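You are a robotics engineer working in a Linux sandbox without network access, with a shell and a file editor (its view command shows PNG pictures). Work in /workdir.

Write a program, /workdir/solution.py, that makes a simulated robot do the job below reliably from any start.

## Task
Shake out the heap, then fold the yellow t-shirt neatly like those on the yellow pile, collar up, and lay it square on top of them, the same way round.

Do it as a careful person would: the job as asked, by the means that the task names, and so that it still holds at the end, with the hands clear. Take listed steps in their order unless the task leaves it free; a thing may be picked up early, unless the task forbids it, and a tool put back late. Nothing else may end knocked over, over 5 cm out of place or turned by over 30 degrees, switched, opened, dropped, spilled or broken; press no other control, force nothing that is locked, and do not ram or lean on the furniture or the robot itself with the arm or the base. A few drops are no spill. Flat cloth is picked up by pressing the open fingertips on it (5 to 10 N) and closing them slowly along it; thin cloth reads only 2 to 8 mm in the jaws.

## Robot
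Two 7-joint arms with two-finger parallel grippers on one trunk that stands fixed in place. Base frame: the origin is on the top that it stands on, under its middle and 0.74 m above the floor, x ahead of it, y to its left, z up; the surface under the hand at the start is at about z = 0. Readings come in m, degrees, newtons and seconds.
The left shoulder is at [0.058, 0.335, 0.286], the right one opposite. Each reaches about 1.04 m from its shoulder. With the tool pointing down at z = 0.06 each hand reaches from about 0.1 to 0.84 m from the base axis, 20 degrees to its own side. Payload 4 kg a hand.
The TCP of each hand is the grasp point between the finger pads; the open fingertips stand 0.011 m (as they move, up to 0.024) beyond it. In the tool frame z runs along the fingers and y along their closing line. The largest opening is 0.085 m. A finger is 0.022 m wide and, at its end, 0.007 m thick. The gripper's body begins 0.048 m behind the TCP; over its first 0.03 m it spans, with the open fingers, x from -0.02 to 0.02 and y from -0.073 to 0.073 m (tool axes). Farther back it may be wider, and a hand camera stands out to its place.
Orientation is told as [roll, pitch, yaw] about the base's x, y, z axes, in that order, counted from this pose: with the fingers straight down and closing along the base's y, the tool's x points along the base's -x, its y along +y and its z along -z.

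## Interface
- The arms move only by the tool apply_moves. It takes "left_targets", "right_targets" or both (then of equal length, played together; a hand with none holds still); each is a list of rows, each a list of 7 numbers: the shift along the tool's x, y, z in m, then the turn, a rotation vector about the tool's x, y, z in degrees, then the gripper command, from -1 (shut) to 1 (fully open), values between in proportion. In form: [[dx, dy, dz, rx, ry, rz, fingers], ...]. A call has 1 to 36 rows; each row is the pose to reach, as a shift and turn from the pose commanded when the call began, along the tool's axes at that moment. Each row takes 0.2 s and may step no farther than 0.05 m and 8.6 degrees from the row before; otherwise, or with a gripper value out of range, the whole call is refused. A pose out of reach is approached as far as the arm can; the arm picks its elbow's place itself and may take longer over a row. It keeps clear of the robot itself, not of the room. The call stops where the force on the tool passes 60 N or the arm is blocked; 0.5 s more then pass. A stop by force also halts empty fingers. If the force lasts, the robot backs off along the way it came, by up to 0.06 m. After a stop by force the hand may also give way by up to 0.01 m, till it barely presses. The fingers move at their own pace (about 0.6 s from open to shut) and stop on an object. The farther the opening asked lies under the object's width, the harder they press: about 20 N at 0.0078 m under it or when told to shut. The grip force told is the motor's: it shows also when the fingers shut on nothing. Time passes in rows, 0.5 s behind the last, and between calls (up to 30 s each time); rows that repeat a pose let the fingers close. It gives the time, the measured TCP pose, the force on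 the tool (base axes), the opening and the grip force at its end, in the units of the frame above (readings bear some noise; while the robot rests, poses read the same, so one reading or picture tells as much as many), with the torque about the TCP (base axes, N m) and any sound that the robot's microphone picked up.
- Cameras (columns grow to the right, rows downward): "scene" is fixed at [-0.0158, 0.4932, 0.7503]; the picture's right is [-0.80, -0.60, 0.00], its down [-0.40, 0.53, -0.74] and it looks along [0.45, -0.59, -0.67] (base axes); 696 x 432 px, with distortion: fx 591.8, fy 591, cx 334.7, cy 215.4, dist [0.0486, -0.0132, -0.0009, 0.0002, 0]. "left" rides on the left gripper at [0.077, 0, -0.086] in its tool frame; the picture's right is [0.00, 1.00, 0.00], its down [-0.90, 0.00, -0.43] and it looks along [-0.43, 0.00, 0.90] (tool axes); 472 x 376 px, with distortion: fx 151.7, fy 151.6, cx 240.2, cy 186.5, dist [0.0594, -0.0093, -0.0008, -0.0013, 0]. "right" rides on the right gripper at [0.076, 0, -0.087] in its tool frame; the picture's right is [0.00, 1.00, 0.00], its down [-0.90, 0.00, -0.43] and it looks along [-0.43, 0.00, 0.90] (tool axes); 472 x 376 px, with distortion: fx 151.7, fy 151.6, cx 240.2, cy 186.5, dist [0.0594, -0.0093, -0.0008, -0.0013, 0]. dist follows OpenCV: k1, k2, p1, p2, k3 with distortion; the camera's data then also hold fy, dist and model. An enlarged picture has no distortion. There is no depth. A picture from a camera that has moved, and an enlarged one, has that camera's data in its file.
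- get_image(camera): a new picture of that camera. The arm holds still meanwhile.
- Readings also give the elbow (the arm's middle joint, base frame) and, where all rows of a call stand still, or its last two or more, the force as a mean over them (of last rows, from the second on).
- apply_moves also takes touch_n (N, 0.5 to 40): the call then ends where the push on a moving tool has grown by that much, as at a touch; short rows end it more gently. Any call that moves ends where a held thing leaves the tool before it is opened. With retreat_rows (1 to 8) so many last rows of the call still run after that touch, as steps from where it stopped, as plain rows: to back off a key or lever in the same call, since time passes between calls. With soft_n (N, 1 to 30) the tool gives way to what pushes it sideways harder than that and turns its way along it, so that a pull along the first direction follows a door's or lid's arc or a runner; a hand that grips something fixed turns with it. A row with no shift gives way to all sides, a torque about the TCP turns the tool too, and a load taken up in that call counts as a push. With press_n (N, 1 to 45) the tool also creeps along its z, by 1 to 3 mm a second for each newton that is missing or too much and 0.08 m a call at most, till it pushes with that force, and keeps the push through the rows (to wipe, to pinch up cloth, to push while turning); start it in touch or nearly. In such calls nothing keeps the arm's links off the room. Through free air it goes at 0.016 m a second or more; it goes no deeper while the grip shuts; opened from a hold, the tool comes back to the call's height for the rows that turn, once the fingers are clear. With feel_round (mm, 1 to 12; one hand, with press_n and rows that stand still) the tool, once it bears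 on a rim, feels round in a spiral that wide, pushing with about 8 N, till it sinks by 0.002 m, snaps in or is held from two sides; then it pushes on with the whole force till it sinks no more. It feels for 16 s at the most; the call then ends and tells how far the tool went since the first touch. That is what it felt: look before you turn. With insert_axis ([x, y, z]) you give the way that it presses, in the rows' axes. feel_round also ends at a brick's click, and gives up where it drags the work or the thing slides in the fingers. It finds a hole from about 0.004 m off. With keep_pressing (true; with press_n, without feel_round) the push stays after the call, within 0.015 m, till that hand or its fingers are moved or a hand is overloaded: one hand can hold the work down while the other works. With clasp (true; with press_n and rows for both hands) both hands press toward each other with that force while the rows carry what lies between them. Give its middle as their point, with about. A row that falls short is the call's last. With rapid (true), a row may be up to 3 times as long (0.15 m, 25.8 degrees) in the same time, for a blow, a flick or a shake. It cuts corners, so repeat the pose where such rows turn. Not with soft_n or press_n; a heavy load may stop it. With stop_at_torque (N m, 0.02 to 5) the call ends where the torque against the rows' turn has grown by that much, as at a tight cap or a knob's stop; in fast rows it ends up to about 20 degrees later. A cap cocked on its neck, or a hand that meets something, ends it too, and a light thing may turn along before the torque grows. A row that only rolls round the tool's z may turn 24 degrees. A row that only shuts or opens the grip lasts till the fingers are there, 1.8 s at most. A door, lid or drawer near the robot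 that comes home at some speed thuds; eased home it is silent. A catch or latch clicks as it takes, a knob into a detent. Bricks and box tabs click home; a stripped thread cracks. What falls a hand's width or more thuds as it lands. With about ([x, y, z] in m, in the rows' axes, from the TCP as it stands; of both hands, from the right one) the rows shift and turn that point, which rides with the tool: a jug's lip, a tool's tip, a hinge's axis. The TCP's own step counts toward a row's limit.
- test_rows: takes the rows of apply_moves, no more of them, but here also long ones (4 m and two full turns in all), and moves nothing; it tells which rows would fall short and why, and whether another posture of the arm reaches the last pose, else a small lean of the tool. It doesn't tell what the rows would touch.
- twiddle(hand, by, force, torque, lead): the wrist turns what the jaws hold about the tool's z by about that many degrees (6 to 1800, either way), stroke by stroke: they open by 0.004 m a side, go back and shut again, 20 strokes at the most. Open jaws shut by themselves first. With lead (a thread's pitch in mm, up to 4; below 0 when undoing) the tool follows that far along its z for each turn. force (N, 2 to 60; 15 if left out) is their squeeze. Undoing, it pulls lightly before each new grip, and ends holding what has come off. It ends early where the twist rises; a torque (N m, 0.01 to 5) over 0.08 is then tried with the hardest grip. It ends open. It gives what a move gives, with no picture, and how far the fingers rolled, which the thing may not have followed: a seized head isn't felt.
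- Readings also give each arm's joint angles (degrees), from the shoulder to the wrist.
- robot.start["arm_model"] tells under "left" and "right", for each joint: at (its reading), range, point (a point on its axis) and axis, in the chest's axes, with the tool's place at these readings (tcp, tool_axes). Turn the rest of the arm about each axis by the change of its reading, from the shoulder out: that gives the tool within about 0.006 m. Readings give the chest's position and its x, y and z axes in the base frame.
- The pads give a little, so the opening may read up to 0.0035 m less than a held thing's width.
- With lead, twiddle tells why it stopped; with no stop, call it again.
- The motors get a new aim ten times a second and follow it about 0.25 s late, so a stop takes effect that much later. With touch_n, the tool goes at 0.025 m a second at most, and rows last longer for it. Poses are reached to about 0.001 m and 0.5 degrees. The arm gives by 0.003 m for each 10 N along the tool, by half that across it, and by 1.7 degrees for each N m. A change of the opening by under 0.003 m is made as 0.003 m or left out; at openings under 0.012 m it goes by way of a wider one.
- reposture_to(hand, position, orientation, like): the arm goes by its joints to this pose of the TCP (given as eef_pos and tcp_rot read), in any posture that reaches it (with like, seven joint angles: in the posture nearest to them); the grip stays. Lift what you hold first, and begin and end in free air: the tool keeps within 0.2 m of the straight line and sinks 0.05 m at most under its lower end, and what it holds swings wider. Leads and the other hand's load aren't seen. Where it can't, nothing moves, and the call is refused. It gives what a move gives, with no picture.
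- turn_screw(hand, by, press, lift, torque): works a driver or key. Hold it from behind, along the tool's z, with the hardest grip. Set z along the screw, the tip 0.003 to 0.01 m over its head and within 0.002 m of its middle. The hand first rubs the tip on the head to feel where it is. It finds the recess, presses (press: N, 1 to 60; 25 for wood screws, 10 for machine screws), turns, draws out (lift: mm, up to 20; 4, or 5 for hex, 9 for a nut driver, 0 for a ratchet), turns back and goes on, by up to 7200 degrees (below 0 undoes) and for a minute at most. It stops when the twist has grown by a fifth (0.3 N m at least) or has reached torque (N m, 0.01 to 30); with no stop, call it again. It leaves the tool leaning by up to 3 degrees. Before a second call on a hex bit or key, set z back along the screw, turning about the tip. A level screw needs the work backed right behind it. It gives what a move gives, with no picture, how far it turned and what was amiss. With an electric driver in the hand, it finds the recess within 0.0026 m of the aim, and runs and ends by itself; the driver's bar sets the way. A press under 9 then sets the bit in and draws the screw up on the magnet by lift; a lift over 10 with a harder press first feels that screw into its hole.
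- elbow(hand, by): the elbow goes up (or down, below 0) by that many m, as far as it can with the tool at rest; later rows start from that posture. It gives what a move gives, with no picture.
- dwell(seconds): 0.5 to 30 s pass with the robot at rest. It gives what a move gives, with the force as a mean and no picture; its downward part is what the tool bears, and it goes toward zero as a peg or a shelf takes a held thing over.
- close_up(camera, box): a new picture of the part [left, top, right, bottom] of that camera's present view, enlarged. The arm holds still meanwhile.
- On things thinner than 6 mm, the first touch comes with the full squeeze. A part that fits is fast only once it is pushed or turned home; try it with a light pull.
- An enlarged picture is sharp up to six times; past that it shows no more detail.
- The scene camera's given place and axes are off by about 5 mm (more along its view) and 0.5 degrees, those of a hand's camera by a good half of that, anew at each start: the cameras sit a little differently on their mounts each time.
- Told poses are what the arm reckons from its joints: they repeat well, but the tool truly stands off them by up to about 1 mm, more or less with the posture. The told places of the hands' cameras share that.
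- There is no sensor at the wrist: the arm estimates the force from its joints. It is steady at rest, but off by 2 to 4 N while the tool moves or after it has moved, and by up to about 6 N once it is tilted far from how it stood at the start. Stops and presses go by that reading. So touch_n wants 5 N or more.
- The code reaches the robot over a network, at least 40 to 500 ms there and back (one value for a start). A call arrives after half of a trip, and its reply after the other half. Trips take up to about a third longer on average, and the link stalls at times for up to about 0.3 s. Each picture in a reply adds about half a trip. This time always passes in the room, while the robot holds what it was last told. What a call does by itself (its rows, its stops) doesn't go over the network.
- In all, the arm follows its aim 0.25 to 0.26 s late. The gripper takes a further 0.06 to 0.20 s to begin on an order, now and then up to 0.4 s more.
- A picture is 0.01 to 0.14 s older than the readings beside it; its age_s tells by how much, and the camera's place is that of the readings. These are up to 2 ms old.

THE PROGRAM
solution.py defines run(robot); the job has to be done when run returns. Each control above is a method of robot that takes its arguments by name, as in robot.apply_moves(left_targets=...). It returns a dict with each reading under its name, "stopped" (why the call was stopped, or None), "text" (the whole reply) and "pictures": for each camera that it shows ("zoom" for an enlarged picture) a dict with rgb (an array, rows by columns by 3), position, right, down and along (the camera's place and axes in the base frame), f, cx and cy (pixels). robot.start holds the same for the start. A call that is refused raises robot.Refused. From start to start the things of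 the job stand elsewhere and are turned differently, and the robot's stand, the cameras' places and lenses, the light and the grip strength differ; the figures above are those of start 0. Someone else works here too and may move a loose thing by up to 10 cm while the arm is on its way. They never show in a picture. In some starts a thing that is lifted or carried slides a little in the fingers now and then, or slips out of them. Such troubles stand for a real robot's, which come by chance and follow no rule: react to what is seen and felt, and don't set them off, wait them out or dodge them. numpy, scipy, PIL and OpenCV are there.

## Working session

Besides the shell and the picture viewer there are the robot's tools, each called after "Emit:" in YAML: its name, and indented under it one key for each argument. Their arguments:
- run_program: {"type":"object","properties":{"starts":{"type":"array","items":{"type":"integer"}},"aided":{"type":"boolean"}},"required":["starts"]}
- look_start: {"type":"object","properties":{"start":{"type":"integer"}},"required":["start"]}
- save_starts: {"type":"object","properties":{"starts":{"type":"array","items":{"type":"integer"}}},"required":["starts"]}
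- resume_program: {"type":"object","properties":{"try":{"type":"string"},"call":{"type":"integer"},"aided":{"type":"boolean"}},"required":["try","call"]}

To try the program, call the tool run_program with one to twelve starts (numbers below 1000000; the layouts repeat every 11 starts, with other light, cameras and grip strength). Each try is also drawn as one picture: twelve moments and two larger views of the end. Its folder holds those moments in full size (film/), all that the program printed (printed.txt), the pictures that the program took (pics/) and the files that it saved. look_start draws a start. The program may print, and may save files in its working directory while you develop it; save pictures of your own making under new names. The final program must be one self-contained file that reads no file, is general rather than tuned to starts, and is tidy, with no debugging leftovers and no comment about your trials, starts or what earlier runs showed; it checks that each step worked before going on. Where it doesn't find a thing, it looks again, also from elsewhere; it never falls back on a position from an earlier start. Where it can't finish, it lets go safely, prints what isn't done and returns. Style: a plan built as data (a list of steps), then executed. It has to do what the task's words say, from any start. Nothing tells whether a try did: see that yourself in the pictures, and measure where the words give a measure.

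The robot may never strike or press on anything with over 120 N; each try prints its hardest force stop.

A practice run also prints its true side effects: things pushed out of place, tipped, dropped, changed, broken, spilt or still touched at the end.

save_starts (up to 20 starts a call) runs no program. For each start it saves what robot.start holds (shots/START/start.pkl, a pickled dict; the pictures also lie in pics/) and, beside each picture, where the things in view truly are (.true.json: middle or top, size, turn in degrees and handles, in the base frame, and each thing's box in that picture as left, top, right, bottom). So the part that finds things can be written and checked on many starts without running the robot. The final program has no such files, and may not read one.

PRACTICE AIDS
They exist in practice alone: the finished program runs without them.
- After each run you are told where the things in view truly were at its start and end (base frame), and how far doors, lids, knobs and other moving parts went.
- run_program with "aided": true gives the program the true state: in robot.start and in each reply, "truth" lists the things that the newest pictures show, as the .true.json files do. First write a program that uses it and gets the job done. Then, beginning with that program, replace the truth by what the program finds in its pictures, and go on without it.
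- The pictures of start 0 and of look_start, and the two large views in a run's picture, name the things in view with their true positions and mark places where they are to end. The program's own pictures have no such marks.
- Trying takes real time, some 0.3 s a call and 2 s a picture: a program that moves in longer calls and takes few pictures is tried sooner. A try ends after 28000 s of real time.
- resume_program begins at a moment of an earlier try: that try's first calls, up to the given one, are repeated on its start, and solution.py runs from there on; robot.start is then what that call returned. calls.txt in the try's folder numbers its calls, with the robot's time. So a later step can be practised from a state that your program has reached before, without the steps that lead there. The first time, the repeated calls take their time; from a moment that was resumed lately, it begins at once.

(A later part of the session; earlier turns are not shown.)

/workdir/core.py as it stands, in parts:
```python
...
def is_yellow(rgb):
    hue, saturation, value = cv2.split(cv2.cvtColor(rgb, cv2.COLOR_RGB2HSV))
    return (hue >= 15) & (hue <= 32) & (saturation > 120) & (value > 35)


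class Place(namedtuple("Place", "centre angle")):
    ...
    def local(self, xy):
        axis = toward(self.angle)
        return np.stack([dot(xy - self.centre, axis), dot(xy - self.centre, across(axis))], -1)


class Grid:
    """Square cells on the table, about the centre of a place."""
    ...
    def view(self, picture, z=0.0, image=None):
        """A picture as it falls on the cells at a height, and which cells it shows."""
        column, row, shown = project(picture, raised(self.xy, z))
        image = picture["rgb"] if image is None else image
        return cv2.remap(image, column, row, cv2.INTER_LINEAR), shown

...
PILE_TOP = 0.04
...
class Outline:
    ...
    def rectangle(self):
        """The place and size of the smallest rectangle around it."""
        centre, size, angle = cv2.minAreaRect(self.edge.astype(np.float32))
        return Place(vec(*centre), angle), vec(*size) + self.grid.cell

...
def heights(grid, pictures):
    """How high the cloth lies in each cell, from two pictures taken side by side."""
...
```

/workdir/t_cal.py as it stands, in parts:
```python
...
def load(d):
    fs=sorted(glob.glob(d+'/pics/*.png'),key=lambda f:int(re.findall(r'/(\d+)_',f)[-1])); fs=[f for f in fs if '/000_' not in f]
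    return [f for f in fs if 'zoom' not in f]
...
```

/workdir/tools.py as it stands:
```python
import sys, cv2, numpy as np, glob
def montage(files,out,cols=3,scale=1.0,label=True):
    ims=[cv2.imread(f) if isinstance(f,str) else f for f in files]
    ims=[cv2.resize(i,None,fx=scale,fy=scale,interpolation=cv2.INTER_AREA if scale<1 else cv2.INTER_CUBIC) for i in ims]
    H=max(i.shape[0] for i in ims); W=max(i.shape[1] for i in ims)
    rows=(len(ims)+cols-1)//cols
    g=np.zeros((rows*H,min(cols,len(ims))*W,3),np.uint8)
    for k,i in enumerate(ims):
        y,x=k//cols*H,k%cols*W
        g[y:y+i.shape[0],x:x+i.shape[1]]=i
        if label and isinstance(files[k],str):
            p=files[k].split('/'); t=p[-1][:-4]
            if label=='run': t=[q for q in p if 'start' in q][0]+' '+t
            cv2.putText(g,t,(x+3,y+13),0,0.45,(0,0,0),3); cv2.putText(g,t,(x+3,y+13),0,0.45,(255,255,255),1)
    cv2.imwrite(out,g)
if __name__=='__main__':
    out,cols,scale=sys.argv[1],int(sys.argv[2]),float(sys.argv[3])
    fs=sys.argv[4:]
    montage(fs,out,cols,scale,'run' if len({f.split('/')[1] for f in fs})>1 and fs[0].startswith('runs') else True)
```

```bash
cd /workdir && cat src/b_arms.py && cat src/a_base.py && cat runs/022_start129/solution.py | head -60
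```

```text
# ---------------------------------------------------------------- the arms

SHOULDERS = vec((0.058, 0.335, 0.286), (0.058, -0.335, 0.286))
UPPER_ARM, FOREARM = 0.421, 0.314
FINGERTIP = 0.024                    # closed fingertips beyond the TCP
WRIST = 0.31 + FINGERTIP             # wrist centre behind the fingertips
WIDE_OPEN = 0.085
JOINT_ENDS = vec(165, 120, 60, 141, 150, 113, 165)   # beyond these an arm is about to wind up
UNWOUND = vec(50, -6, 0, 120, 0, 20, 0)              # here shoulder and wrist turn over with little swing
# Balls that enclose a hand: x, y, z in tool axes from the fingertips, and radius.
HAND_BALLS = vec((0, 0.022, -0.014, 0.013), (0, -0.022, -0.014, 0.013),
                 (0, 0.034, -0.05, 0.018), (0, -0.034, -0.05, 0.018),
                 (0, 0.044, -0.09, 0.024), (0, -0.044, -0.09, 0.024),
                 (0.072, 0, -0.125, 0.03), (0.055, 0, -0.21, 0.04), (0, 0, -0.135, 0.044),
                 (0, 0, -0.195, 0.047), (0, 0, -0.265, 0.047), (0, 0, -WRIST, 0.052))
FOREARM_BALLS, UPPER_ARM_BALLS = (0.25, 0.5, 0.75, 1), (0.2, 0.4, 0.6, 0.8)
RADII = np.r_[HAND_BALLS[:, 3], 0.045, 0.045, 0.045, 0.055, 0.05, 0.05, 0.05, 0.05]
SHY_RADII = RADII + 0.022 * (np.arange(len(RADII)) >= len(HAND_BALLS))   # toward the other arm
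LOWER_ARM = slice(0, 16)
UP = vec(0, 0, 1)
# The robot's fixed parts as capsules (end, end, radius): two columns and the post.
TRUNK = [(vec(0.06, 0.33, 0), vec(0.06, 0.33, 0.29), 0.052),
         (vec(0.06, -0.33, 0), vec(0.06, -0.33, 0.29), 0.052),
         (vec(0, 0, 0), vec(0, 0, 0.03), 0.052),
         (vec(0.02, 0, 0.06), vec(-0.1, 0, 0.06), 0.04),
         (vec(0.01, 0, 0.07), vec(-0.19, 0, 0.92), 0.028)]

# How far a pose may stray from its aim at unit cost: in place, upward, in yaw, in lean across
# the closing line and in lean along it.
LOOSE = (0.15, 0.15, 120, 40, 40)
VIEWING = (0.03, 0.03, 120, 8, 8)
CARRYING = (0.001, 0.01, 30, 30, 30)
LAYING = (0.001, 0.005, 15, 15, 15)
PINCHING = (0.001, 0.001, 8, 7, 1.5)
PLUCKING = (0.001, 0.001, 70, 20, 1.5)
FIXED = (1e-4, 1e-4, 0.05, 0.05, 0.05)

Aim = namedtuple("Aim", "pose slack")


def aim(xy, z, yaw, slack, lean=(0, 0)):
    return Aim(vec(*xy, z, yaw, *lean), slack)


def aside(hand):
    return aim(vec(0.27, 0.38 * SIDES[hand]), 0.38, 180, LOOSE)


def tool_axes(pose):
    """The tool's x, y and z axes as the rows of a matrix."""
    lean = np.radians(pose[..., 4:6])
    tilt = length(lean)[..., None]
    sine, versine = np.sinc(tilt / np.pi), np.sinc(tilt / (2 * np.pi)) ** 2 / 2
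    level = toward(pose[..., 3])
    axes = []
    for axis in (-level, across(level)):
        share = dot(lean, axis)[..., None]
        axes.append(np.concatenate([axis - versine * share * lean, sine * share], -1))
    return np.stack(axes + [np.concatenate([lean * sine, -np.cos(tilt)], -1)], -2)


def natural_yaw(hand, xy):
    """The yaw at which the last joint is in the middle of its range."""
    return bearing(xy - SHOULDERS[hand, :2]) + 180


def crossing(left, right):
    """How far the line between the hands is turned from that which keeps each arm on its side."""
    middle = (left + right) / 2
    natural = unit(middle - SHOULDERS[1, :2]) - unit(middle - SHOULDERS[0, :2])
    return wrapped(bearing(left - right) - bearing(natural))


def posture(poses, elbows):
    """Both arms, with the elbows toward given ways: enclosing balls, reach, and the wrist's
    bend, its margin against flipping over and its twist."""
    axes = tool_axes(poses)
    hand = poses[..., None, :3] + HAND_BALLS[:, :3] @ axes
    wrist = hand[..., -1, :]
    reach, out = length(wrist - SHOULDERS), unit(wrist - SHOULDERS)
    span = np.clip(reach, 0.15, UPPER_ARM + FOREARM - 0.005)[..., None]
    along = (span ** 2 + UPPER_ARM ** 2 - FOREARM ** 2) / (2 * span)
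    aside = unit(elbows - out * dot(out, elbows)[..., None])
    elbow = SHOULDERS + out * along + aside * np.sqrt(excess(UPPER_ARM ** 2 - along ** 2))
    links = [wrist + (elbow - wrist) * part for part in FOREARM_BALLS]
    links += [elbow + (SHOULDERS - elbow) * part for part in UPPER_ARM_BALLS]
    forearm = unit(wrist - elbow)
    bend = np.degrees(np.arccos(np.clip(dot(forearm, axes[..., 2, :]), -1, 1)))
    hinge, plain = np.cross(forearm, axes[..., 2, :]), np.cross(aside, out)
    margin = np.degrees(np.arctan2(dot(hinge, plain), dot(forearm, axes[..., 2, :]))
                        + 0.6 * abs(dot(plain, axes[..., 2, :])))
    hinge = hinge * dot(hinge, plain)[..., None] + 0.05 * plain
    twist = np.degrees(np.arctan2(dot(hinge, axes[..., 0, :]), -dot(hinge, axes[..., 1, :])))
    twist = wrapped(twist, poses[..., 3] - bearing(out) - 180)
    return np.concatenate([hand, np.stack(links, -2)], -2), reach, bend, margin, twist


def trunk_distance(points):
    gaps = []
    for start, end, radius in TRUNK:
        part = np.clip(dot(points - start, end - start) / dot(end - start, end - start), 0, 1)
        gaps.append(length(points - start - part[..., None] * (end - start)) - radius)
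    return np.min(gaps, 0)


def crowding(balls, room, caution=0):
    """How much too near the arms are to the robot's fixed parts, the table and the room."""
    lower, radii = balls[..., LOWER_ARM, :], RADII[LOWER_ARM]
    terms = [excess(0.018 + 0.01 * caution - trunk_distance(lower) + radii) / 0.005,
             excess(0.008 - lower[..., 2:, 2] + radii[2:]) / 0.004]
    return np.concatenate(terms + (room.crowding(lower, radii, caution) if room else []), -1)


def strain(poses, room, elbows=UP, caution=0):
    """How far pairs of poses go beyond the arms' limits and clearances; about 1 is harmless."""
    balls, reach, bend, margin, twist = posture(poses, elbows)
    left, right = balls[..., 0, :, :], balls[..., 1, :, :]
    squares = (dot(left, left)[..., None] + dot(right, right)[..., None, :]
               - 2 * left @ right.swapaxes(-1, -2))
    apart = np.sqrt(excess(squares)) - SHY_RADII[:, None] - SHY_RADII
    off_axis = length(balls[..., len(HAND_BALLS) - 1, :2] - SHOULDERS[:, :2])
    gap = 0.018 + 0.01 * caution
    terms = [excess(reach - 0.695 + 0.01 * caution) / 0.005, excess(0.285 + 0.02 * caution - reach) / 0.006,
             excess(bend - 106 + 4 * caution) / 2.5, excess(27 + 8 * caution - margin) / 5,
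             excess(abs(twist) - 135 + 15 * caution) / 8, twist / 250,
             excess(abs(crossing(poses[..., 0, :2], poses[..., 1, :2])) - 105) / 6,
             excess(gap - apart.min(-1)) / 0.004, excess(gap - apart.min(-2)) / 0.004,
             excess(length(poses[..., 4:]) - 80) / 2, excess(0.15 + 0.04 * caution - off_axis) / 0.03,
             crowding(balls, room, caution)]
    return np.concatenate([term.reshape(poses.shape[:-2] + (-1,)) for term in terms], -1)


def descend(misfit, smooth, shift):
    """Lowers the squares of the misfits of a path's shifts, and their roughness, by damped steps."""
    def cost(trial):
        return (misfit(trial) ** 2).sum() + trial.ravel() @ smooth @ trial.ravel()

    best, damping = cost(shift), 0.3
    for _ in range(40):
        now = misfit(shift)
        slope = (misfit(shift + 1e-3 * np.eye(12)[:, None]) - now).transpose(1, 0, 2) / 1e-3
        matrix = smooth + block_diag(*(slope @ slope.transpose(0, 2, 1)))
        gradient = (slope @ now[..., None]).ravel() + smooth @ shift.ravel()
        while damping < 1e4:
            change = np.linalg.solve(matrix + damping * np.eye(len(matrix)), -gradient)
            trial = shift + change.reshape(shift.shape) / max(1, abs(change).max() / 1.2)
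            gain = best - cost(trial)
            if gain > 0:
                shift, best, damping = trial, best - gain, damping / 3
                break
            damping = damping * 5 + 0.05
        if gain < 0.002 * best + 0.01:
            break
    return shift, best


def fit_path(aims, straining, stiffness=1.0):
    """Poses as near to the aims (a list of pairs) as the strain allows, and what they cost."""
    wanted = np.array([[one.pose for one in pair] for pair in aims])
    place, rise, turn, sideways, along = np.array([[one.slack for one in pair] for pair in aims]).T.swapaxes(1, 2)
    scale = vec(0.04, 0.04, 0.04, 18, 14, 14)
    level_aim = toward(wanted[..., 3])

    def poses_at(shift):
        return wanted + shift.reshape(shift.shape[:-1] + (2, 6)) * scale

    def misfit(shift):
        poses = poses_at(shift)
        off, level = poses - wanted, toward(poses[..., 3])
        return np.concatenate([
            off[..., 0] / place, off[..., 1] / place, off[..., 2] / np.where(off[..., 2] < 0, place, rise),
            off[..., 3] / turn,
            (dot(poses[..., 4:], level) - dot(wanted[..., 4:], level_aim)) / sideways,
            (dot(poses[..., 4:], across(level)) - dot(wanted[..., 4:], across(level_aim))) / along,
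            straining(poses)], -1)

    steps = np.kron(np.diff(np.eye(len(aims)), axis=0), np.eye(12)) * stiffness
    upright = -wanted * (np.arange(6) > 3) * (along[..., None] > 5) / scale
    fits = []
    for start in (0 * upright, upright):
        fits.append(descend(misfit, steps.T @ steps, start.reshape(-1, 12)))
        if fits[-1][1] < 25:
            break
    shift, cost = min(fits, key=lambda fit: fit[1])
    return poses_at(shift), cost


def finer(path, parts):
    ticks = np.arange(len(path))
    return interp1d(ticks, path, axis=0)(np.linspace(0, ticks[-1], parts * ticks[-1] + 1))


class Joints:
    """Foresees where the elbows go: the arms follow the hands with the least joint motion."""

    def __init__(self, start):
        self.at, self.points, self.axes, self.tcp, self.tool = (
            np.array([start["arm_model"][name][key] for name in HANDS])
            for key in ("at", "point", "axis", "tcp", "tool_axes"))
        self.chest = vec(*start["chest position"])

    def forward(self, angles):
        """The joints' points and axes, the TCP and the tool's axes, of both arms."""
        turns = (self.axes * (angles - self.at)[..., None]).reshape(-1, 3)
        turns = Rotation.from_rotvec(-turns, degrees=True).as_matrix().reshape(2, 7, 3, 3)
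        turn, shift, points, axes = np.eye(3), self.chest, [], []
        for k in range(7):
            points.append(self.points[:, k, None] @ turn + shift)
            axes.append(self.axes[:, k, None] @ turn)
            turn = turns[:, k] @ turn
            shift = points[-1] - self.points[:, k, None] @ turn
        return np.hstack(points), np.hstack(axes), self.tcp[:, None] @ turn + shift, self.tool @ turn

    def along(self, angles, path):
        """The ways from shoulder to elbow and the joint angles at each pose of a path."""
        elbows, track = [], []
        for before, pose in zip(np.concatenate([path[:1], path]), path):
            for part in (0.25, 0.5, 0.75, 1):
                points, axes, tcp, tool = self.forward(angles)
                goal = before + (pose - before) * part
                wanted = tool_axes(goal)
                error = np.c_[goal[:, :3] - FINGERTIP * wanted[:, 2] - tcp[:, 0],
                              np.cross(tool, wanted).sum(1) / 2]
                slopes = np.concatenate([np.cross(axes, tcp - points), axes], -1)
                push = np.linalg.solve(slopes.swapaxes(1, 2) @ slopes + 2e-4 * np.eye(6), error[..., None])
                angles = angles + np.degrees(slopes @ push)[..., 0]
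                angles[:, 3] = np.maximum(angles[:, 3], 20)
            elbows.append(self.forward(angles)[0][:, 3] - SHOULDERS)
            track.append(angles)
        return np.array(elbows), np.array(track)


class Arms:
    """Moves the two hands along paths that keep clear of the robot and the room."""

    def __init__(self, robot):
        self.robot = robot
        self.reading = robot.start
        self.joints = Joints(robot.start)
        self.room = None
        self.opening = vec(*(self.width(hand) for hand in (0, 1)))

    def width(self, hand):
        return self.reading[HANDS[hand] + "_gripper_width"]

    def force(self, hand):
        return vec(*self.reading[HANDS[hand] + "_wrist_force"])

    def angles(self):
        return np.array([self.reading[name + "_joint angles"] for name in HANDS], float)

    def poses(self):
        poses = np.zeros((2, 6))
        for hand, name in enumerate(HANDS):
            turn = Rotation.from_euler("xyz", self.reading[name + "_tcp_rot"], degrees=True)
            axes = (turn.as_matrix() * vec(-1, 1, -1)).T
            pose = poses[hand]
            pose[:3] = vec(*self.reading[name + "_eef_pos"]) + FINGERTIP * axes[2]
            pose[4:] = unit(axes[2, :2]) * np.degrees(np.arccos(np.clip(-axes[2, 2], -1, 1)))
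            yaw = bearing(tool_axes(pose)[:2] @ axes[0] * vec(1, -1))
            twist = self.angles()[hand, 6] * (2 * hand - 1)
            pose[3] = wrapped(yaw, natural_yaw(hand, (pose[:3] - WRIST * axes[2])[:2]) + twist)
        return poses

    def above(self, z):
        """Aims for both hands to rise to a height, if they are not there yet."""
        return {hand: Aim(vec(*pose[:2], max(pose[2], z), *pose[3:]), CARRYING)
                for hand, pose in enumerate(self.poses())}

    def play(self, poses, openings=None, hands=(0, 1), **options):
        """Runs through pairs of poses, one row each. Tells whether they were in reach."""
        poses = np.array(poses)
        openings = np.broadcast_to(self.opening if openings is None else openings, (len(poses), 2))
        while len(poses):
            now = self.poses()
            turned = abs(poses[:, :, 3:] - now[:, 3:]).sum(-1).max(-1)
            count = max(1, min(36, np.argmax(np.append(turned, 999) > 170)))
            rows = {}
            for hand in hands:
                start, axes = tool_axes(now[hand]), tool_axes(poses[:count, hand])
                shift = poses[:count, hand, :3] - now[hand, :3] - FINGERTIP * (axes[:, 2] - start[2])
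                turn = Rotation.from_matrix(start @ axes.transpose(0, 2, 1)).as_rotvec(degrees=True)
                fingers = np.clip(2 * openings[:count, hand] / WIDE_OPEN - 1, -1, 1)
                rows[HANDS[hand] + "_targets"] = np.c_[shift @ start.T, turn, fingers].tolist()
            self.reading = self.robot.apply_moves(**rows, **options)
            self.opening = openings[count - 1].copy()
            if "out of reach" in self.reading["text"] or "arm near" in str(self.reading["stopped"]):
                return False
            if self.reading["stopped"]:
                raise Trouble(str(self.reading["stopped"]))
            poses, openings = poses[count:], openings[count:]
        return True

    def follow(self, path, speed=1.0, opening=None, rest=0):
        """Goes through the poses of a path in even rows. Tells whether the hands arrived."""
        now = self.poses()
        now[:, 3] = wrapped(now[:, 3], path[0, :, 3])
        path = np.concatenate([[now], path[1:]])
        steps = np.diff(path, axis=0)
        rows = np.maximum(length(steps[..., :3]) / (0.044 * speed), length(steps[..., 3:]) / 7.2)
        clock = np.r_[0, np.cumsum(rows.max(-1) + 1e-6)]
        ticks = np.linspace(0, clock[-1], int(np.ceil(clock[-1])) + 1)[1:]
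        self.play(interp1d(clock, path, axis=0)(np.r_[ticks, [clock[-1]] * rest]), opening)
        off = self.poses() - path[-1]
        return length(off[:, :3]).max() < 0.01 and length(off[:, 4:]).max() < 6

    def plan(self, route, caution):
        """A path along a route of {hand: aim}; a hand without an aim only keeps out of the way.

        Also gives the stage that each pose leads to; None for both if there is no clear way.
        """
        last = [Aim(pose, FIXED) for pose in self.poses()]
        aims, stages = [last], [0]
        for number, stage in enumerate(route):
            goal = [stage.get(hand, Aim(last[hand].pose, LOOSE)) for hand in (0, 1)]
            steps = np.array([b.pose - a.pose for a, b in zip(last, goal)])
            count = int(max(length(steps[:, :3]).max() / 0.07, length(steps[:, 3:]).max() / 25)
                        * (1 + caution / 2)) + 1
            for k in range(1, count):
                aims.append([Aim(a.pose + step * k / count, np.maximum(a.slack, b.slack))
                             for a, b, step in zip(last, goal, steps)])
            aims.append(goal)
            stages += [number] * count
            last = goal
        path, _ = fit_path(aims, partial(strain, room=self.room, caution=caution))
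        strains = strain(finer(path, 3), self.room).max(-1)
        return (path, stages) if strains.max() < max(4, strains[0] + 1) else (None, None)

    def clear_run(self, path):
        """How many steps of a path the arms can take before a sinking elbow strains them."""
        elbows, angles = self.joints.along(self.angles(), path)
        strains = np.maximum(strain(path, self.room, elbows).max(-1),
                             2.5 + (abs(angles) - JOINT_ENDS).max((1, 2)) / 3)
        harmless = strains < np.maximum(strain(path, self.room).max(-1) + 1, 2.5)
        return np.argmin(np.append(harmless[1:], False))

    def safe_part(self, step, least_bend):
        """How far a step can be taken before an elbow swings against something or a wrist straightens."""
        path = finer(step, 6)
        elbows, angles = self.joints.along(self.angles(), path)
        nearness = np.maximum(crowding(posture(path, elbows)[0], self.room).max((1, 2)),
                              3.5 + (least_bend - abs(angles[..., 5]).min(1)) / 3)
        count = np.argmin(np.append(nearness[1:] < max(3.5, nearness[0]), False))
        return path[count] if count else None

    def walk(self, path, least_bend, **options):
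        """Follows a path, raising the elbows where needed. Tells whether the hands arrived."""
        while len(path) > 1:
            steps = self.clear_run(path)
            if steps < min(2, len(path) - 1) and self.raise_elbows():
                steps = self.clear_run(path)
            if not steps:
                pose, steps = self.safe_part(path[:2], least_bend), 1
                if pose is None:
                    return False
                if not np.allclose(pose, path[1]):
                    path = np.insert(path, 1, pose, axis=0)
            if not self.follow(path[:steps + 1], **options):
                return False
            path = path[steps:]
        return True

    def go(self, route, **options):
        """Follows a route; plans anew, with wider margins, where an arm falls short."""
        for caution in range(3):
            path, stages = self.plan(route, caution)
            if path is None:
                continue
            if self.walk(path, 8 - 4 * caution, **options):
                return
            reached = length(path[..., :3] - self.poses()[:, :3]).sum(-1).argmin()
            route = route[stages[min(reached + 1, len(path) - 1)]:]
            self.raise_elbows()
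        raise Trouble("the arms found no way")

    def raise_elbows(self):
        """Tells whether an elbow was low enough to be raised."""
        highest = posture(self.poses(), UP)[0][:, LOWER_ARM.stop - 1, 2]
        gains = highest - [self.reading[name + "_elbow"][2] for name in HANDS]
        for hand in np.flatnonzero(gains > 0.006):
            self.reading = self.robot.elbow(hand=HANDS[hand], by=float(gains[hand] + 0.005))
        return gains.max() > 0.006

    def untwist(self):
        """Brings arms that have flipped over back to their plain posture. Tells whether one had."""
        flipped = np.flatnonzero(abs(self.angles()[:, [2, 4]]).max(1) > 90)
        _, _, tcps, tools = self.joints.forward(vec(UNWOUND, UNWOUND))
        for hand in flipped:
            with contextlib.suppress(Trouble):
                self.go([self.above(0.3), {1 - hand: aside(1 - hand)}])
            turn = Rotation.from_matrix(tools[hand].T * vec(-1, 1, -1)).as_euler("xyz", degrees=True)
            for like in (self.angles()[hand], UNWOUND):
                with contextlib.suppress(self.robot.Refused):
                    self.reading = self.robot.reposture_to(hand=HANDS[hand], position=tcps[hand, 0].tolist(),
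                                                           orientation=turn.tolist(), like=like.tolist())
        return len(flipped) > 0
"""Shake out a heaped t-shirt, fold it and lay it on the pile, collar up.

Lengths are in metres and angles in degrees, in the base frame. A hand's pose is
(x, y, z, yaw, lean x, lean y): where its closed fingertips are, how it is turned about the
vertical, and how far its fingers point away from straight down, toward x and y.
"""
import contextlib
import itertools
from collections import namedtuple
from functools import partial

import cv2
import numpy as np
from scipy import ndimage
from scipy.interpolate import interp1d
from scipy.linalg import block_diag
from scipy.optimize import least_squares
from scipy.spatial.transform import Rotation
from scipy.stats import theilslopes

HANDS = ("left", "right")
SIDES = np.array([1.0, -1.0])


class Trouble(Exception):
    """A step did not work."""


class Unseen(Trouble):
    """A thing is not where it was looked for."""


# ---------------------------------------------------------------- plane geometry

def vec(*values):
    return np.array(values, float)


def length(v):
    return np.linalg.norm(v, axis=-1)


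def unit(v):
    return v / np.maximum(length(v), 1e-9)[..., None]


def dot(a, b):
    return (a * b).sum(-1)


def across(v):
    """The vector turned a quarter turn to the left."""
    return np.stack([-v[..., 1], v[..., 0]], -1)


def bearing(v):
    return np.degrees(np.arctan2(v[..., 1], v[..., 0]))


def toward(angle):
    return np.stack([np.cos(np.radians(angle)), np.sin(np.radians(angle))], -1)


def wrapped(angle, about=0.0):
    return about + (angle - about + 180) % 360 - 180


def raised(xy, z):
    return np.concatenate([xy, np.broadcast_to(z, xy.shape[:-1])[..., None]], -1)


def excess(value):
    return np.maximum(value, 0.0)

import sys; sys.path.insert(0,'/workdir')
import core, hooks, traceback
hooks.install(); hooks.LIMIT[0]=40*60
from core import *
from hooks import log, STATE, R
K=hooks.START
ft,af,tr=core.folded_to,core.as_folded,core.transfer
core.folded_to=lambda *a: ft(*a) or True
J=[]
half=Job.fold_in_half
def fold_in_half(job):
    strip=job.shirt
    try: half(job)
    except Trouble as e:
        if job.shirt is not None: raise
        p,size=job.outline.rectangle()
        if abs(size-.195).max()>.05: raise
        log('SOFT half'); job.shirt=Place(p.centre,strip.angle+180+(p.angle-strip.angle+45)%90-45)
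Job.fold_in_half=fold_in_half
def transfer2(bundle,pile,hem=.09):
    h=tr(bundle,pile,hem)
    if K//2%2: h=h._replace(grip=Grip(h.grip.outward,.042,7,0.,.6,7))
    return h
core.transfer=transfer2
def run(robot):
    core.HEM_BITE=[.022,.028][K%2]
    try: core.run(hooks.Spy(robot))
    except Exception as e: hooks.log(traceback.format_exc()); print('CRASH',repr(e)[:80])
```

```bash
cd /workdir && export OMP_NUM_THREADS=1 OPENBLAS_NUM_THREADS=1 && python3 - <<'E'
import pickle,glob,json
p=pickle.load(open(sorted(glob.glob('runs/036_start211/o*.pkl'))[-1],'rb'))
print(p[-1])
f=sorted(glob.glob('shots/*/pics/*scene*.true.json'))[:1]
print(f)
for t in json.load(open(f[0])) if f else []: 
    print(t) 
E
cat t_old.py t_f2.py fin.py
```

```text
{'name': 'yellow t-shirt', 'centre': [0.506, 0.027, 0.018], 'corners': [[0.445, -0.042, 0.027], [0.609, 0.004, 0.022], [0.566, 0.12, 0.013], [0.4, 0.069, 0.011]], 'top_z': 0.05, 'own_corners': [[0.546, -0.023, 0.002], [0.461, 0.004, 0.002], [0.511, 0.034, 0.019], [0.538, 0.033, 0.01]], 'lies_open': 0.21, 'neck': [0.539, -0.035, 0.002]}
['shots/0/pics/000_scene.true.json']
time_s
things
import pickle,glob,sys,os,re
from core import *
from tools import montage
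ims=[]
def m(t):
    C=np.array(t['corners'])[:,:2]; n=np.array(t['neck'])[:2]; o=np.argsort(length(C-n)); a=bearing(across(C[o[2]]-C[o[3]])); P=Place(C.mean(0),a)
    if P.local(n)[0]<0: P=Place(C.mean(0),a+180)
    c=P.local(C); f=np.sort(c[:,0])[:2].mean()
    return P,vec(P.local(n)[0]-f,P.local(np.array(t['own_corners'])[:2,:2])[:,0].mean()-f,np.sort(c[:,0])[2:].mean()-f,t['top_z'])
for run in sys.argv[1:]:
  for d in sorted(glob.glob(f'runs/{run}_start*')):
    O=[pickle.load(open(f,'rb')) for f in sorted(glob.glob(d+'/o??.pkl'))]
    takes=[l for l in open(d+'/log.txt') if l.startswith('> take')]
    for i,o in enumerate(O):
        t=o[-1]
        if i>2 and isinstance(t,dict) and t['centre'][2]>.045 and O[i-1][-1]['centre'][2]<.03:
            b=O[i-2] if O[i-2][-1]['lies_open']<.33 and run>'019' else O[i-1]
            (P,u),(Q,v)=m(b[-1]),m(t); print(d[5:],i+1,u.round(3),v.round(3),(v-u)[:3].round(3),re.sub(r'.*\]\] ','',takes[-1].strip())[:70])
            for p,pl,z in ((b[0],P,.015),(o[0],Q,.06)):
                im=np.ascontiguousarray(Grid(pl,.115,.0014).view(p,z)[0][::-1,::-1,::-1]); cv2.putText(im,d[6:8]+'.'+d[14:],(2,14),0,.45,(255,255,255),1); ims.append(im)
montage(ims,'tmp/m.png',10,1)
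"""finals of self-contained runs"""
import sys,glob,pickle,re,geo,os
from core import *
from tools import montage
import multiprocessing as mp
def one(d):
    fs=sorted(glob.glob(d+'/pics/*.png'),key=lambda f:int(os.path.basename(f).split('_')[0]))[3:]
    err=mounting_errors([geo.load(f) for f in fs[:10]])
    Z=[]
    for a,b in zip(fs,fs[1:]):
        if b.endswith('zoom.png'):
            h=int(a.endswith('right.png')); Z.append((os.path.basename(b)[:-9],h,corrected(geo.load(b),err[h])))
    # pile
    def aimed(p,z):
        H,W=p['rgb'].shape[:2]; r=p['along']+p['right']*(W/2-p['cx'])/p['f']+p['down']*(H/2-p['cy'])/p['f']
        return (p['position']+r*(z-p['position'][2])/r[2])[:2]
    pile=None; out=[]
    for i,(n,h,p) in enumerate(Z):
        if pile is None:
            o=find_outline(p,aimed(p,.03),.03,.27); pile=o and as_folded(o,PILE_TOP,.04) or None
            continue
        if i+1<len(Z) and Z[i+1][1]==h and abs(length(Z[i+1][2]['position']-p['position'])-.08)<.01 and length(aimed(p,.04)-pile.centre)<.07:
            out.append((d[5:]+'.'+n,p,Z[i+1][2],pile,Z))
    return [o[:4] for o in out],(d,Z,pile)
if __name__=='__main__':
    ds=[d for run in sys.argv[1:] for d in sorted(glob.glob(f'runs/{run}_start*'))]
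    res=mp.Pool(2).map(one,ds,1); keep=[k for r in res for k in r[0]]
    pickle.dump(keep,open('tmp/finals2.pkl','wb')); pickle.dump([r[1] for r in res],open('tmp/zooms.pkl','wb'))
    ims=[]
    for name,pic,b,pile in keep:
        o=find_outline(pic,pile.centre,.055,.27); grid=Grid(pile,.11,.001); inset=(PILE_SIZE/2-abs(pile.local(grid.xy))).min(-1); H=heights(grid,(pic,b))-PILE_TOP; th=H[inset>.028]
        loc=pile.local(o.edge); top=as_folded(o,.06,.03)
        print(name,'q98 %.3f med %.3f'%(np.quantile(th,.98),np.median(th)),'cr %.3f'%crease_contrast(pic,pile,.065),'sq %.2f'%o.squareness(),'over',(loc.max(0)-PILE_SIZE/2).round(3),(-loc.min(0)-PILE_SIZE/2).round(3),top and round(wrapped(top.angle-pile.angle)),faults_on_pile(o,b,pile))
        im=np.ascontiguousarray(Grid(pile,.125,.00114).view(pic,.06)[0][::-1,::-1,::-1][:220,:220]); cv2.putText(im,f"{name[9:]}",(2,14),0,.45,(255,255,255),1)
        ims+=[im,cv2.applyColorMap(np.clip(H[::-1,::-1][:220,:220]/.055*255,0,255).astype('u1'),cv2.COLORMAP_JET)]
    montage(ims,'tmp/m.png',8,.95)
"""fin.py RUN starts.. : for each transfer: strip | bundle | final, 1 mm per px, true pile frame"""
import sys,glob,pickle,re
from core import *
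from tools import montage
PILES={0:(.256,.16,8),4:(.172,.154,3),5:(.232,.144,-22),6:(.312,.201,12),7:(.373,.265,31),8:(.315,.254,20),10:(.361,.22,7),1:(.244,.489,-29),9:(.176,.514,-6),2:(.138,.107,-59),3:(.159,.14,-39)}
ims=[]
def cut(pic,q,z,t,label,half=.14):
    g=Grid(q,half,half/140); im=np.ascontiguousarray(g.view(pic,z)[0][::-1,::-1,::-1])
    if half==.14: cv2.rectangle(im,(50,40),(230,240),(255,0,0),1)
    if t:
        for c,col in zip(t['own_corners']+[t['neck']]+t['corners'],[(0,0,255)]*2+[(0,200,0)]*2+[(255,255,255)]+[(255,0,255)]*4): cv2.circle(im,tuple(int(280-v) for v in g.index(vec(*c[:2]))[::-1]),2,col,1)
    cv2.putText(im,label,(2,12),0,.45,(0,0,0),3);cv2.putText(im,label,(2,12),0,.45,(255,255,255),1); return im
for k in sys.argv[2:] or [d.split('start')[1] for d in sorted(glob.glob(f'runs/{sys.argv[1]}_start*'))]:
    d=f'runs/{sys.argv[1]}_start{k}'; P=PILES[int(k)%11]; pile=Place(vec(*P[:2]),P[2]); step=''; n=0; last={}
    for l in open(d+'/log.txt'):
        if l.startswith('== STEP'): step=l[8:]
        if l.startswith('< look'):
            n+=1; pic,target,radius,z,t=pickle.load(open(f'{d}/o{n:02d}.pkl','rb')); lab=f"{k}.{n} {t and t['top_z']}"
            if step.startswith('fold in the other'): strip=(pic,t,lab,find_outline(pic,target,z,.35,pile).centre)
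            if step.startswith('fold the collar'):
                o=find_outline(pic,target,z,.25,pile); b=as_folded(o,.02,.1) or o.rectangle()[0]
                last=[cut(strip[0],Place(strip[3],b.angle+180),.008,strip[1],strip[2],.21),cut(pic,b,.015,t,lab)]
            if step.startswith('lay the'): ims+=last+[cut(pic,pile,.055,t,lab)]
montage(ims,'tmp/m.png',6,1)
```

```bash
cd /workdir && export OMP_NUM_THREADS=1 OPENBLAS_NUM_THREADS=1 && python3 - <<'E'
import json
for t in json.load(open('shots/0/pics/000_scene.true.json'))['things']:
    if 'yellow' in t['name'] or 'pile' in t['name']: print(t)
E
python3 t_old.py 022 && cp tmp/m.png tmp/m_old.png; python3 -c "
from PIL import Image; print(Image.open('/workdir/runs/035_start197/film.png').size)"
```

```text
{'name': 'yellow t-shirt', 'centre': [0.273, -0.249, 0.03], 'corners': [[0.348, -0.292, 0.016], [0.357, -0.204, 0.004], [0.211, -0.156, 0.002], [0.212, -0.31, 0.005]], 'top_z': 0.098, 'own_corners': [[0.254, -0.194, 0.002], [0.32, -0.184, 0.002], [0.353, -0.245, 0.002], [0.246, -0.274, 0.001]], 'lies_open': 0.21, 'neck': [0.325, -0.247, 0.038], 'box': [397, 188, 501, 287]}
{'name': 'folded yellow t-shirt', 'centre': [0.256, 0.16, 0.03], 'size': [0.18, 0.199, 0.02], 'yaw': -82.0, 'tilt': 0, 'foot_top_z': [0.02, 0.041], 'box': [278, 333, 402, 441]}
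{'name': 'folded yellow t-shirt', 'centre': [0.249, 0.167, 0.01], 'size': [0.18, 0.199, 0.02], 'yaw': -85.0, 'tilt': 0, 'foot_top_z': [-0.002, 0.022], 'box': [380, 393, 404, 441]}
022_start123 12 [0.167 0.177 0.179 0.041] [0.167 0.168 0.162 0.082] [ 0.    -0.009 -0.017] ([0.964, -0.268],0.042,7,0.000,0.600,7) (3.632,(0,1),(254.476,254.476)
022_start125 17 [0.17  0.18  0.184 0.042] [0.176 0.179 0.175 0.074] [ 0.006 -0.002 -0.009] ([0.869, 0.494],0.058,18,0.000,0.250,7) (3.079,(0,1),(119.624,119.624)
022_start129 11 [0.161 0.178 0.184 0.039] [0.159 0.176 0.178 0.081] [-0.001 -0.002 -0.006] ([0.873, 0.489],0.058,18,0.000,0.250,7) (7.330,(0,1),(119.249,119.249)
022_start130 11 [0.171 0.173 0.175 0.043] [0.17  0.173 0.166 0.082] [-0.001 -0.001 -0.009] ([0.549, -0.836],0.042,7,0.000,0.600,7) (7.993,(0,1),(213.275,213.275)
022_start136 18 [0.166 0.181 0.182 0.042] [0.171 0.184 0.176 0.078] [ 0.005  0.003 -0.006] ([0.846, 0.533],0.058,18,0.000,0.250,7) (3.561,(0,1),(122.196,122.196)
(1280, 1000)
```

View /workdir/runs/035_start197/film.png

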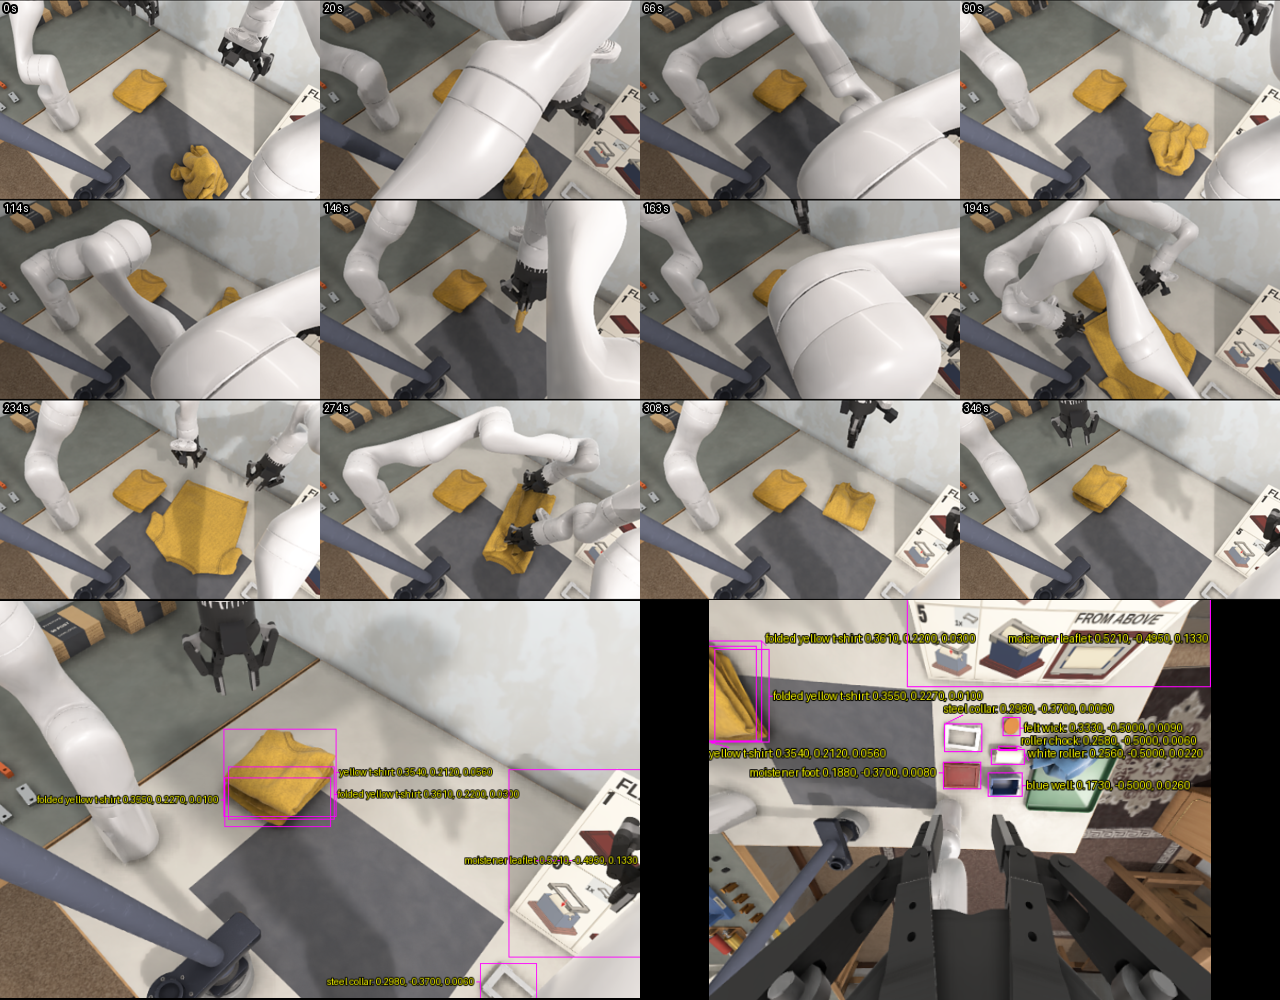

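View /workdir/tmp/m_old.png

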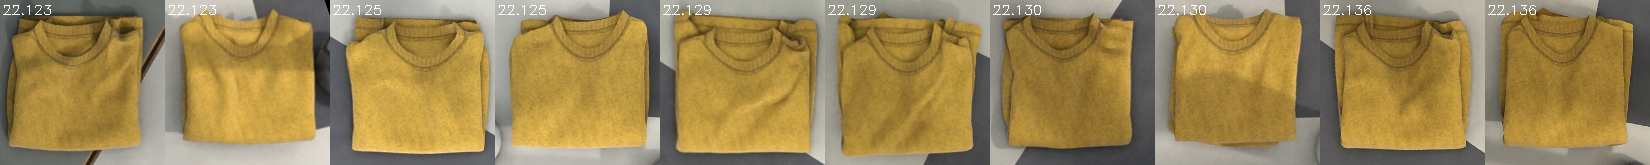

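```bash
cd /workdir && export OMP_NUM_THREADS=1 OPENBLAS_NUM_THREADS=1 && cat > t_sz.py <<'E'
"""finals of self-contained runs with the pile's rectangle and size measures"""
import pickle
from core import *
from tools import montage
keep=pickle.load(open('tmp/finals2.pkl','rb')); last={}
for k in keep: last[k[0].split('.')[0]]=k
ims=[]
for name,pic,b,pile in last.values():
    grid=Grid(pile,.11,.001); H=heights(grid,(pic,b))-PILE_TOP; loc=pile.local(grid.xy)
    m=H>.005; from scipy import ndimage as N
    lab,n=N.label(N.binary_opening(m,iterations=3)); m=lab==lab[110,110]
    m&=is_yellow(grid.view(pic,.055)[0])
    L=[np.ptp(loc[m&(abs(loc[...,1]-v)<.004)][:,0]) for v in (-.065,-.04,0,.04,.065)]
    W=[np.ptp(loc[m&(abs(loc[...,0]-u)<.004)][:,1]) for u in (-.06,0,.05)]
    print(name,np.round(L,3),np.round(W,3),loc[m].min(0).round(3),loc[m].max(0).round(3))
    im=np.ascontiguousarray(Grid(pile,.125,.0008).view(pic,.055)[0][::-1,::-1,::-1]); c=im.shape[0]//2
    cv2.rectangle(im,(c-112,c-124),(c+112,c+124),(255,0,0),1); cv2.putText(im,name[9:],(2,14),0,.45,(255,255,255),1); ims.append(im)
montage(ims,'tmp/m.png',4,1)
E
python3 t_sz.py
```

```text
035_start197.156 [0.171 0.174 0.168 0.18  0.173] [0.169 0.169 0.165] [-0.094 -0.093] [0.091 0.084]
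035_start198.194 [0.171 0.188 0.174 0.183 0.174] [0.185 0.185 0.171] [-0.097 -0.1  ] [0.099 0.092]
035_start199.552 [0.166 0.18  0.173 0.188 0.173] [0.178 0.181 0.182] [-0.09  -0.094] [0.1   0.095]
035_start200.206 [0.17  0.187 0.173 0.177 0.186] [0.173 0.176 0.172] [-0.091 -0.088] [0.099 0.089]
035_start201.208 [0.168 0.177 0.158 0.177 0.16 ] [0.162 0.16  0.161] [-0.09  -0.082] [0.091 0.083]
035_start202.162 [0.168 0.175 0.174 0.171 0.162] [0.17  0.173 0.166] [-0.092 -0.087] [0.086 0.089]
035_start203.623 [0.166 0.178 0.163 0.172 0.17 ] [0.174 0.169 0.164] [-0.089 -0.09 ] [0.093 0.091]
035_start204.590 [0.172 0.184 0.169 0.177 0.167] [0.179 0.186 0.185] [-0.093 -0.097] [0.095 0.093]
035_start205.235 [0.181 0.194 0.176 0.195 0.19 ] [0.181 0.18  0.173] [-0.09  -0.088] [0.106 0.095]
035_start206.999 [0.17  0.173 0.174 0.181 0.166] [0.166 0.168 0.173] [-0.092 -0.089] [0.09  0.087]
035_start207.208 [0.157 0.179 0.156 0.169 0.173] [0.168 0.162 0.17 ] [-0.098 -0.087] [0.089 0.09 ]
035_start208.305 [0.17  0.171 0.171 0.181 0.17 ] [0.177 0.173 0.175] [-0.091 -0.091] [0.093 0.093]
```

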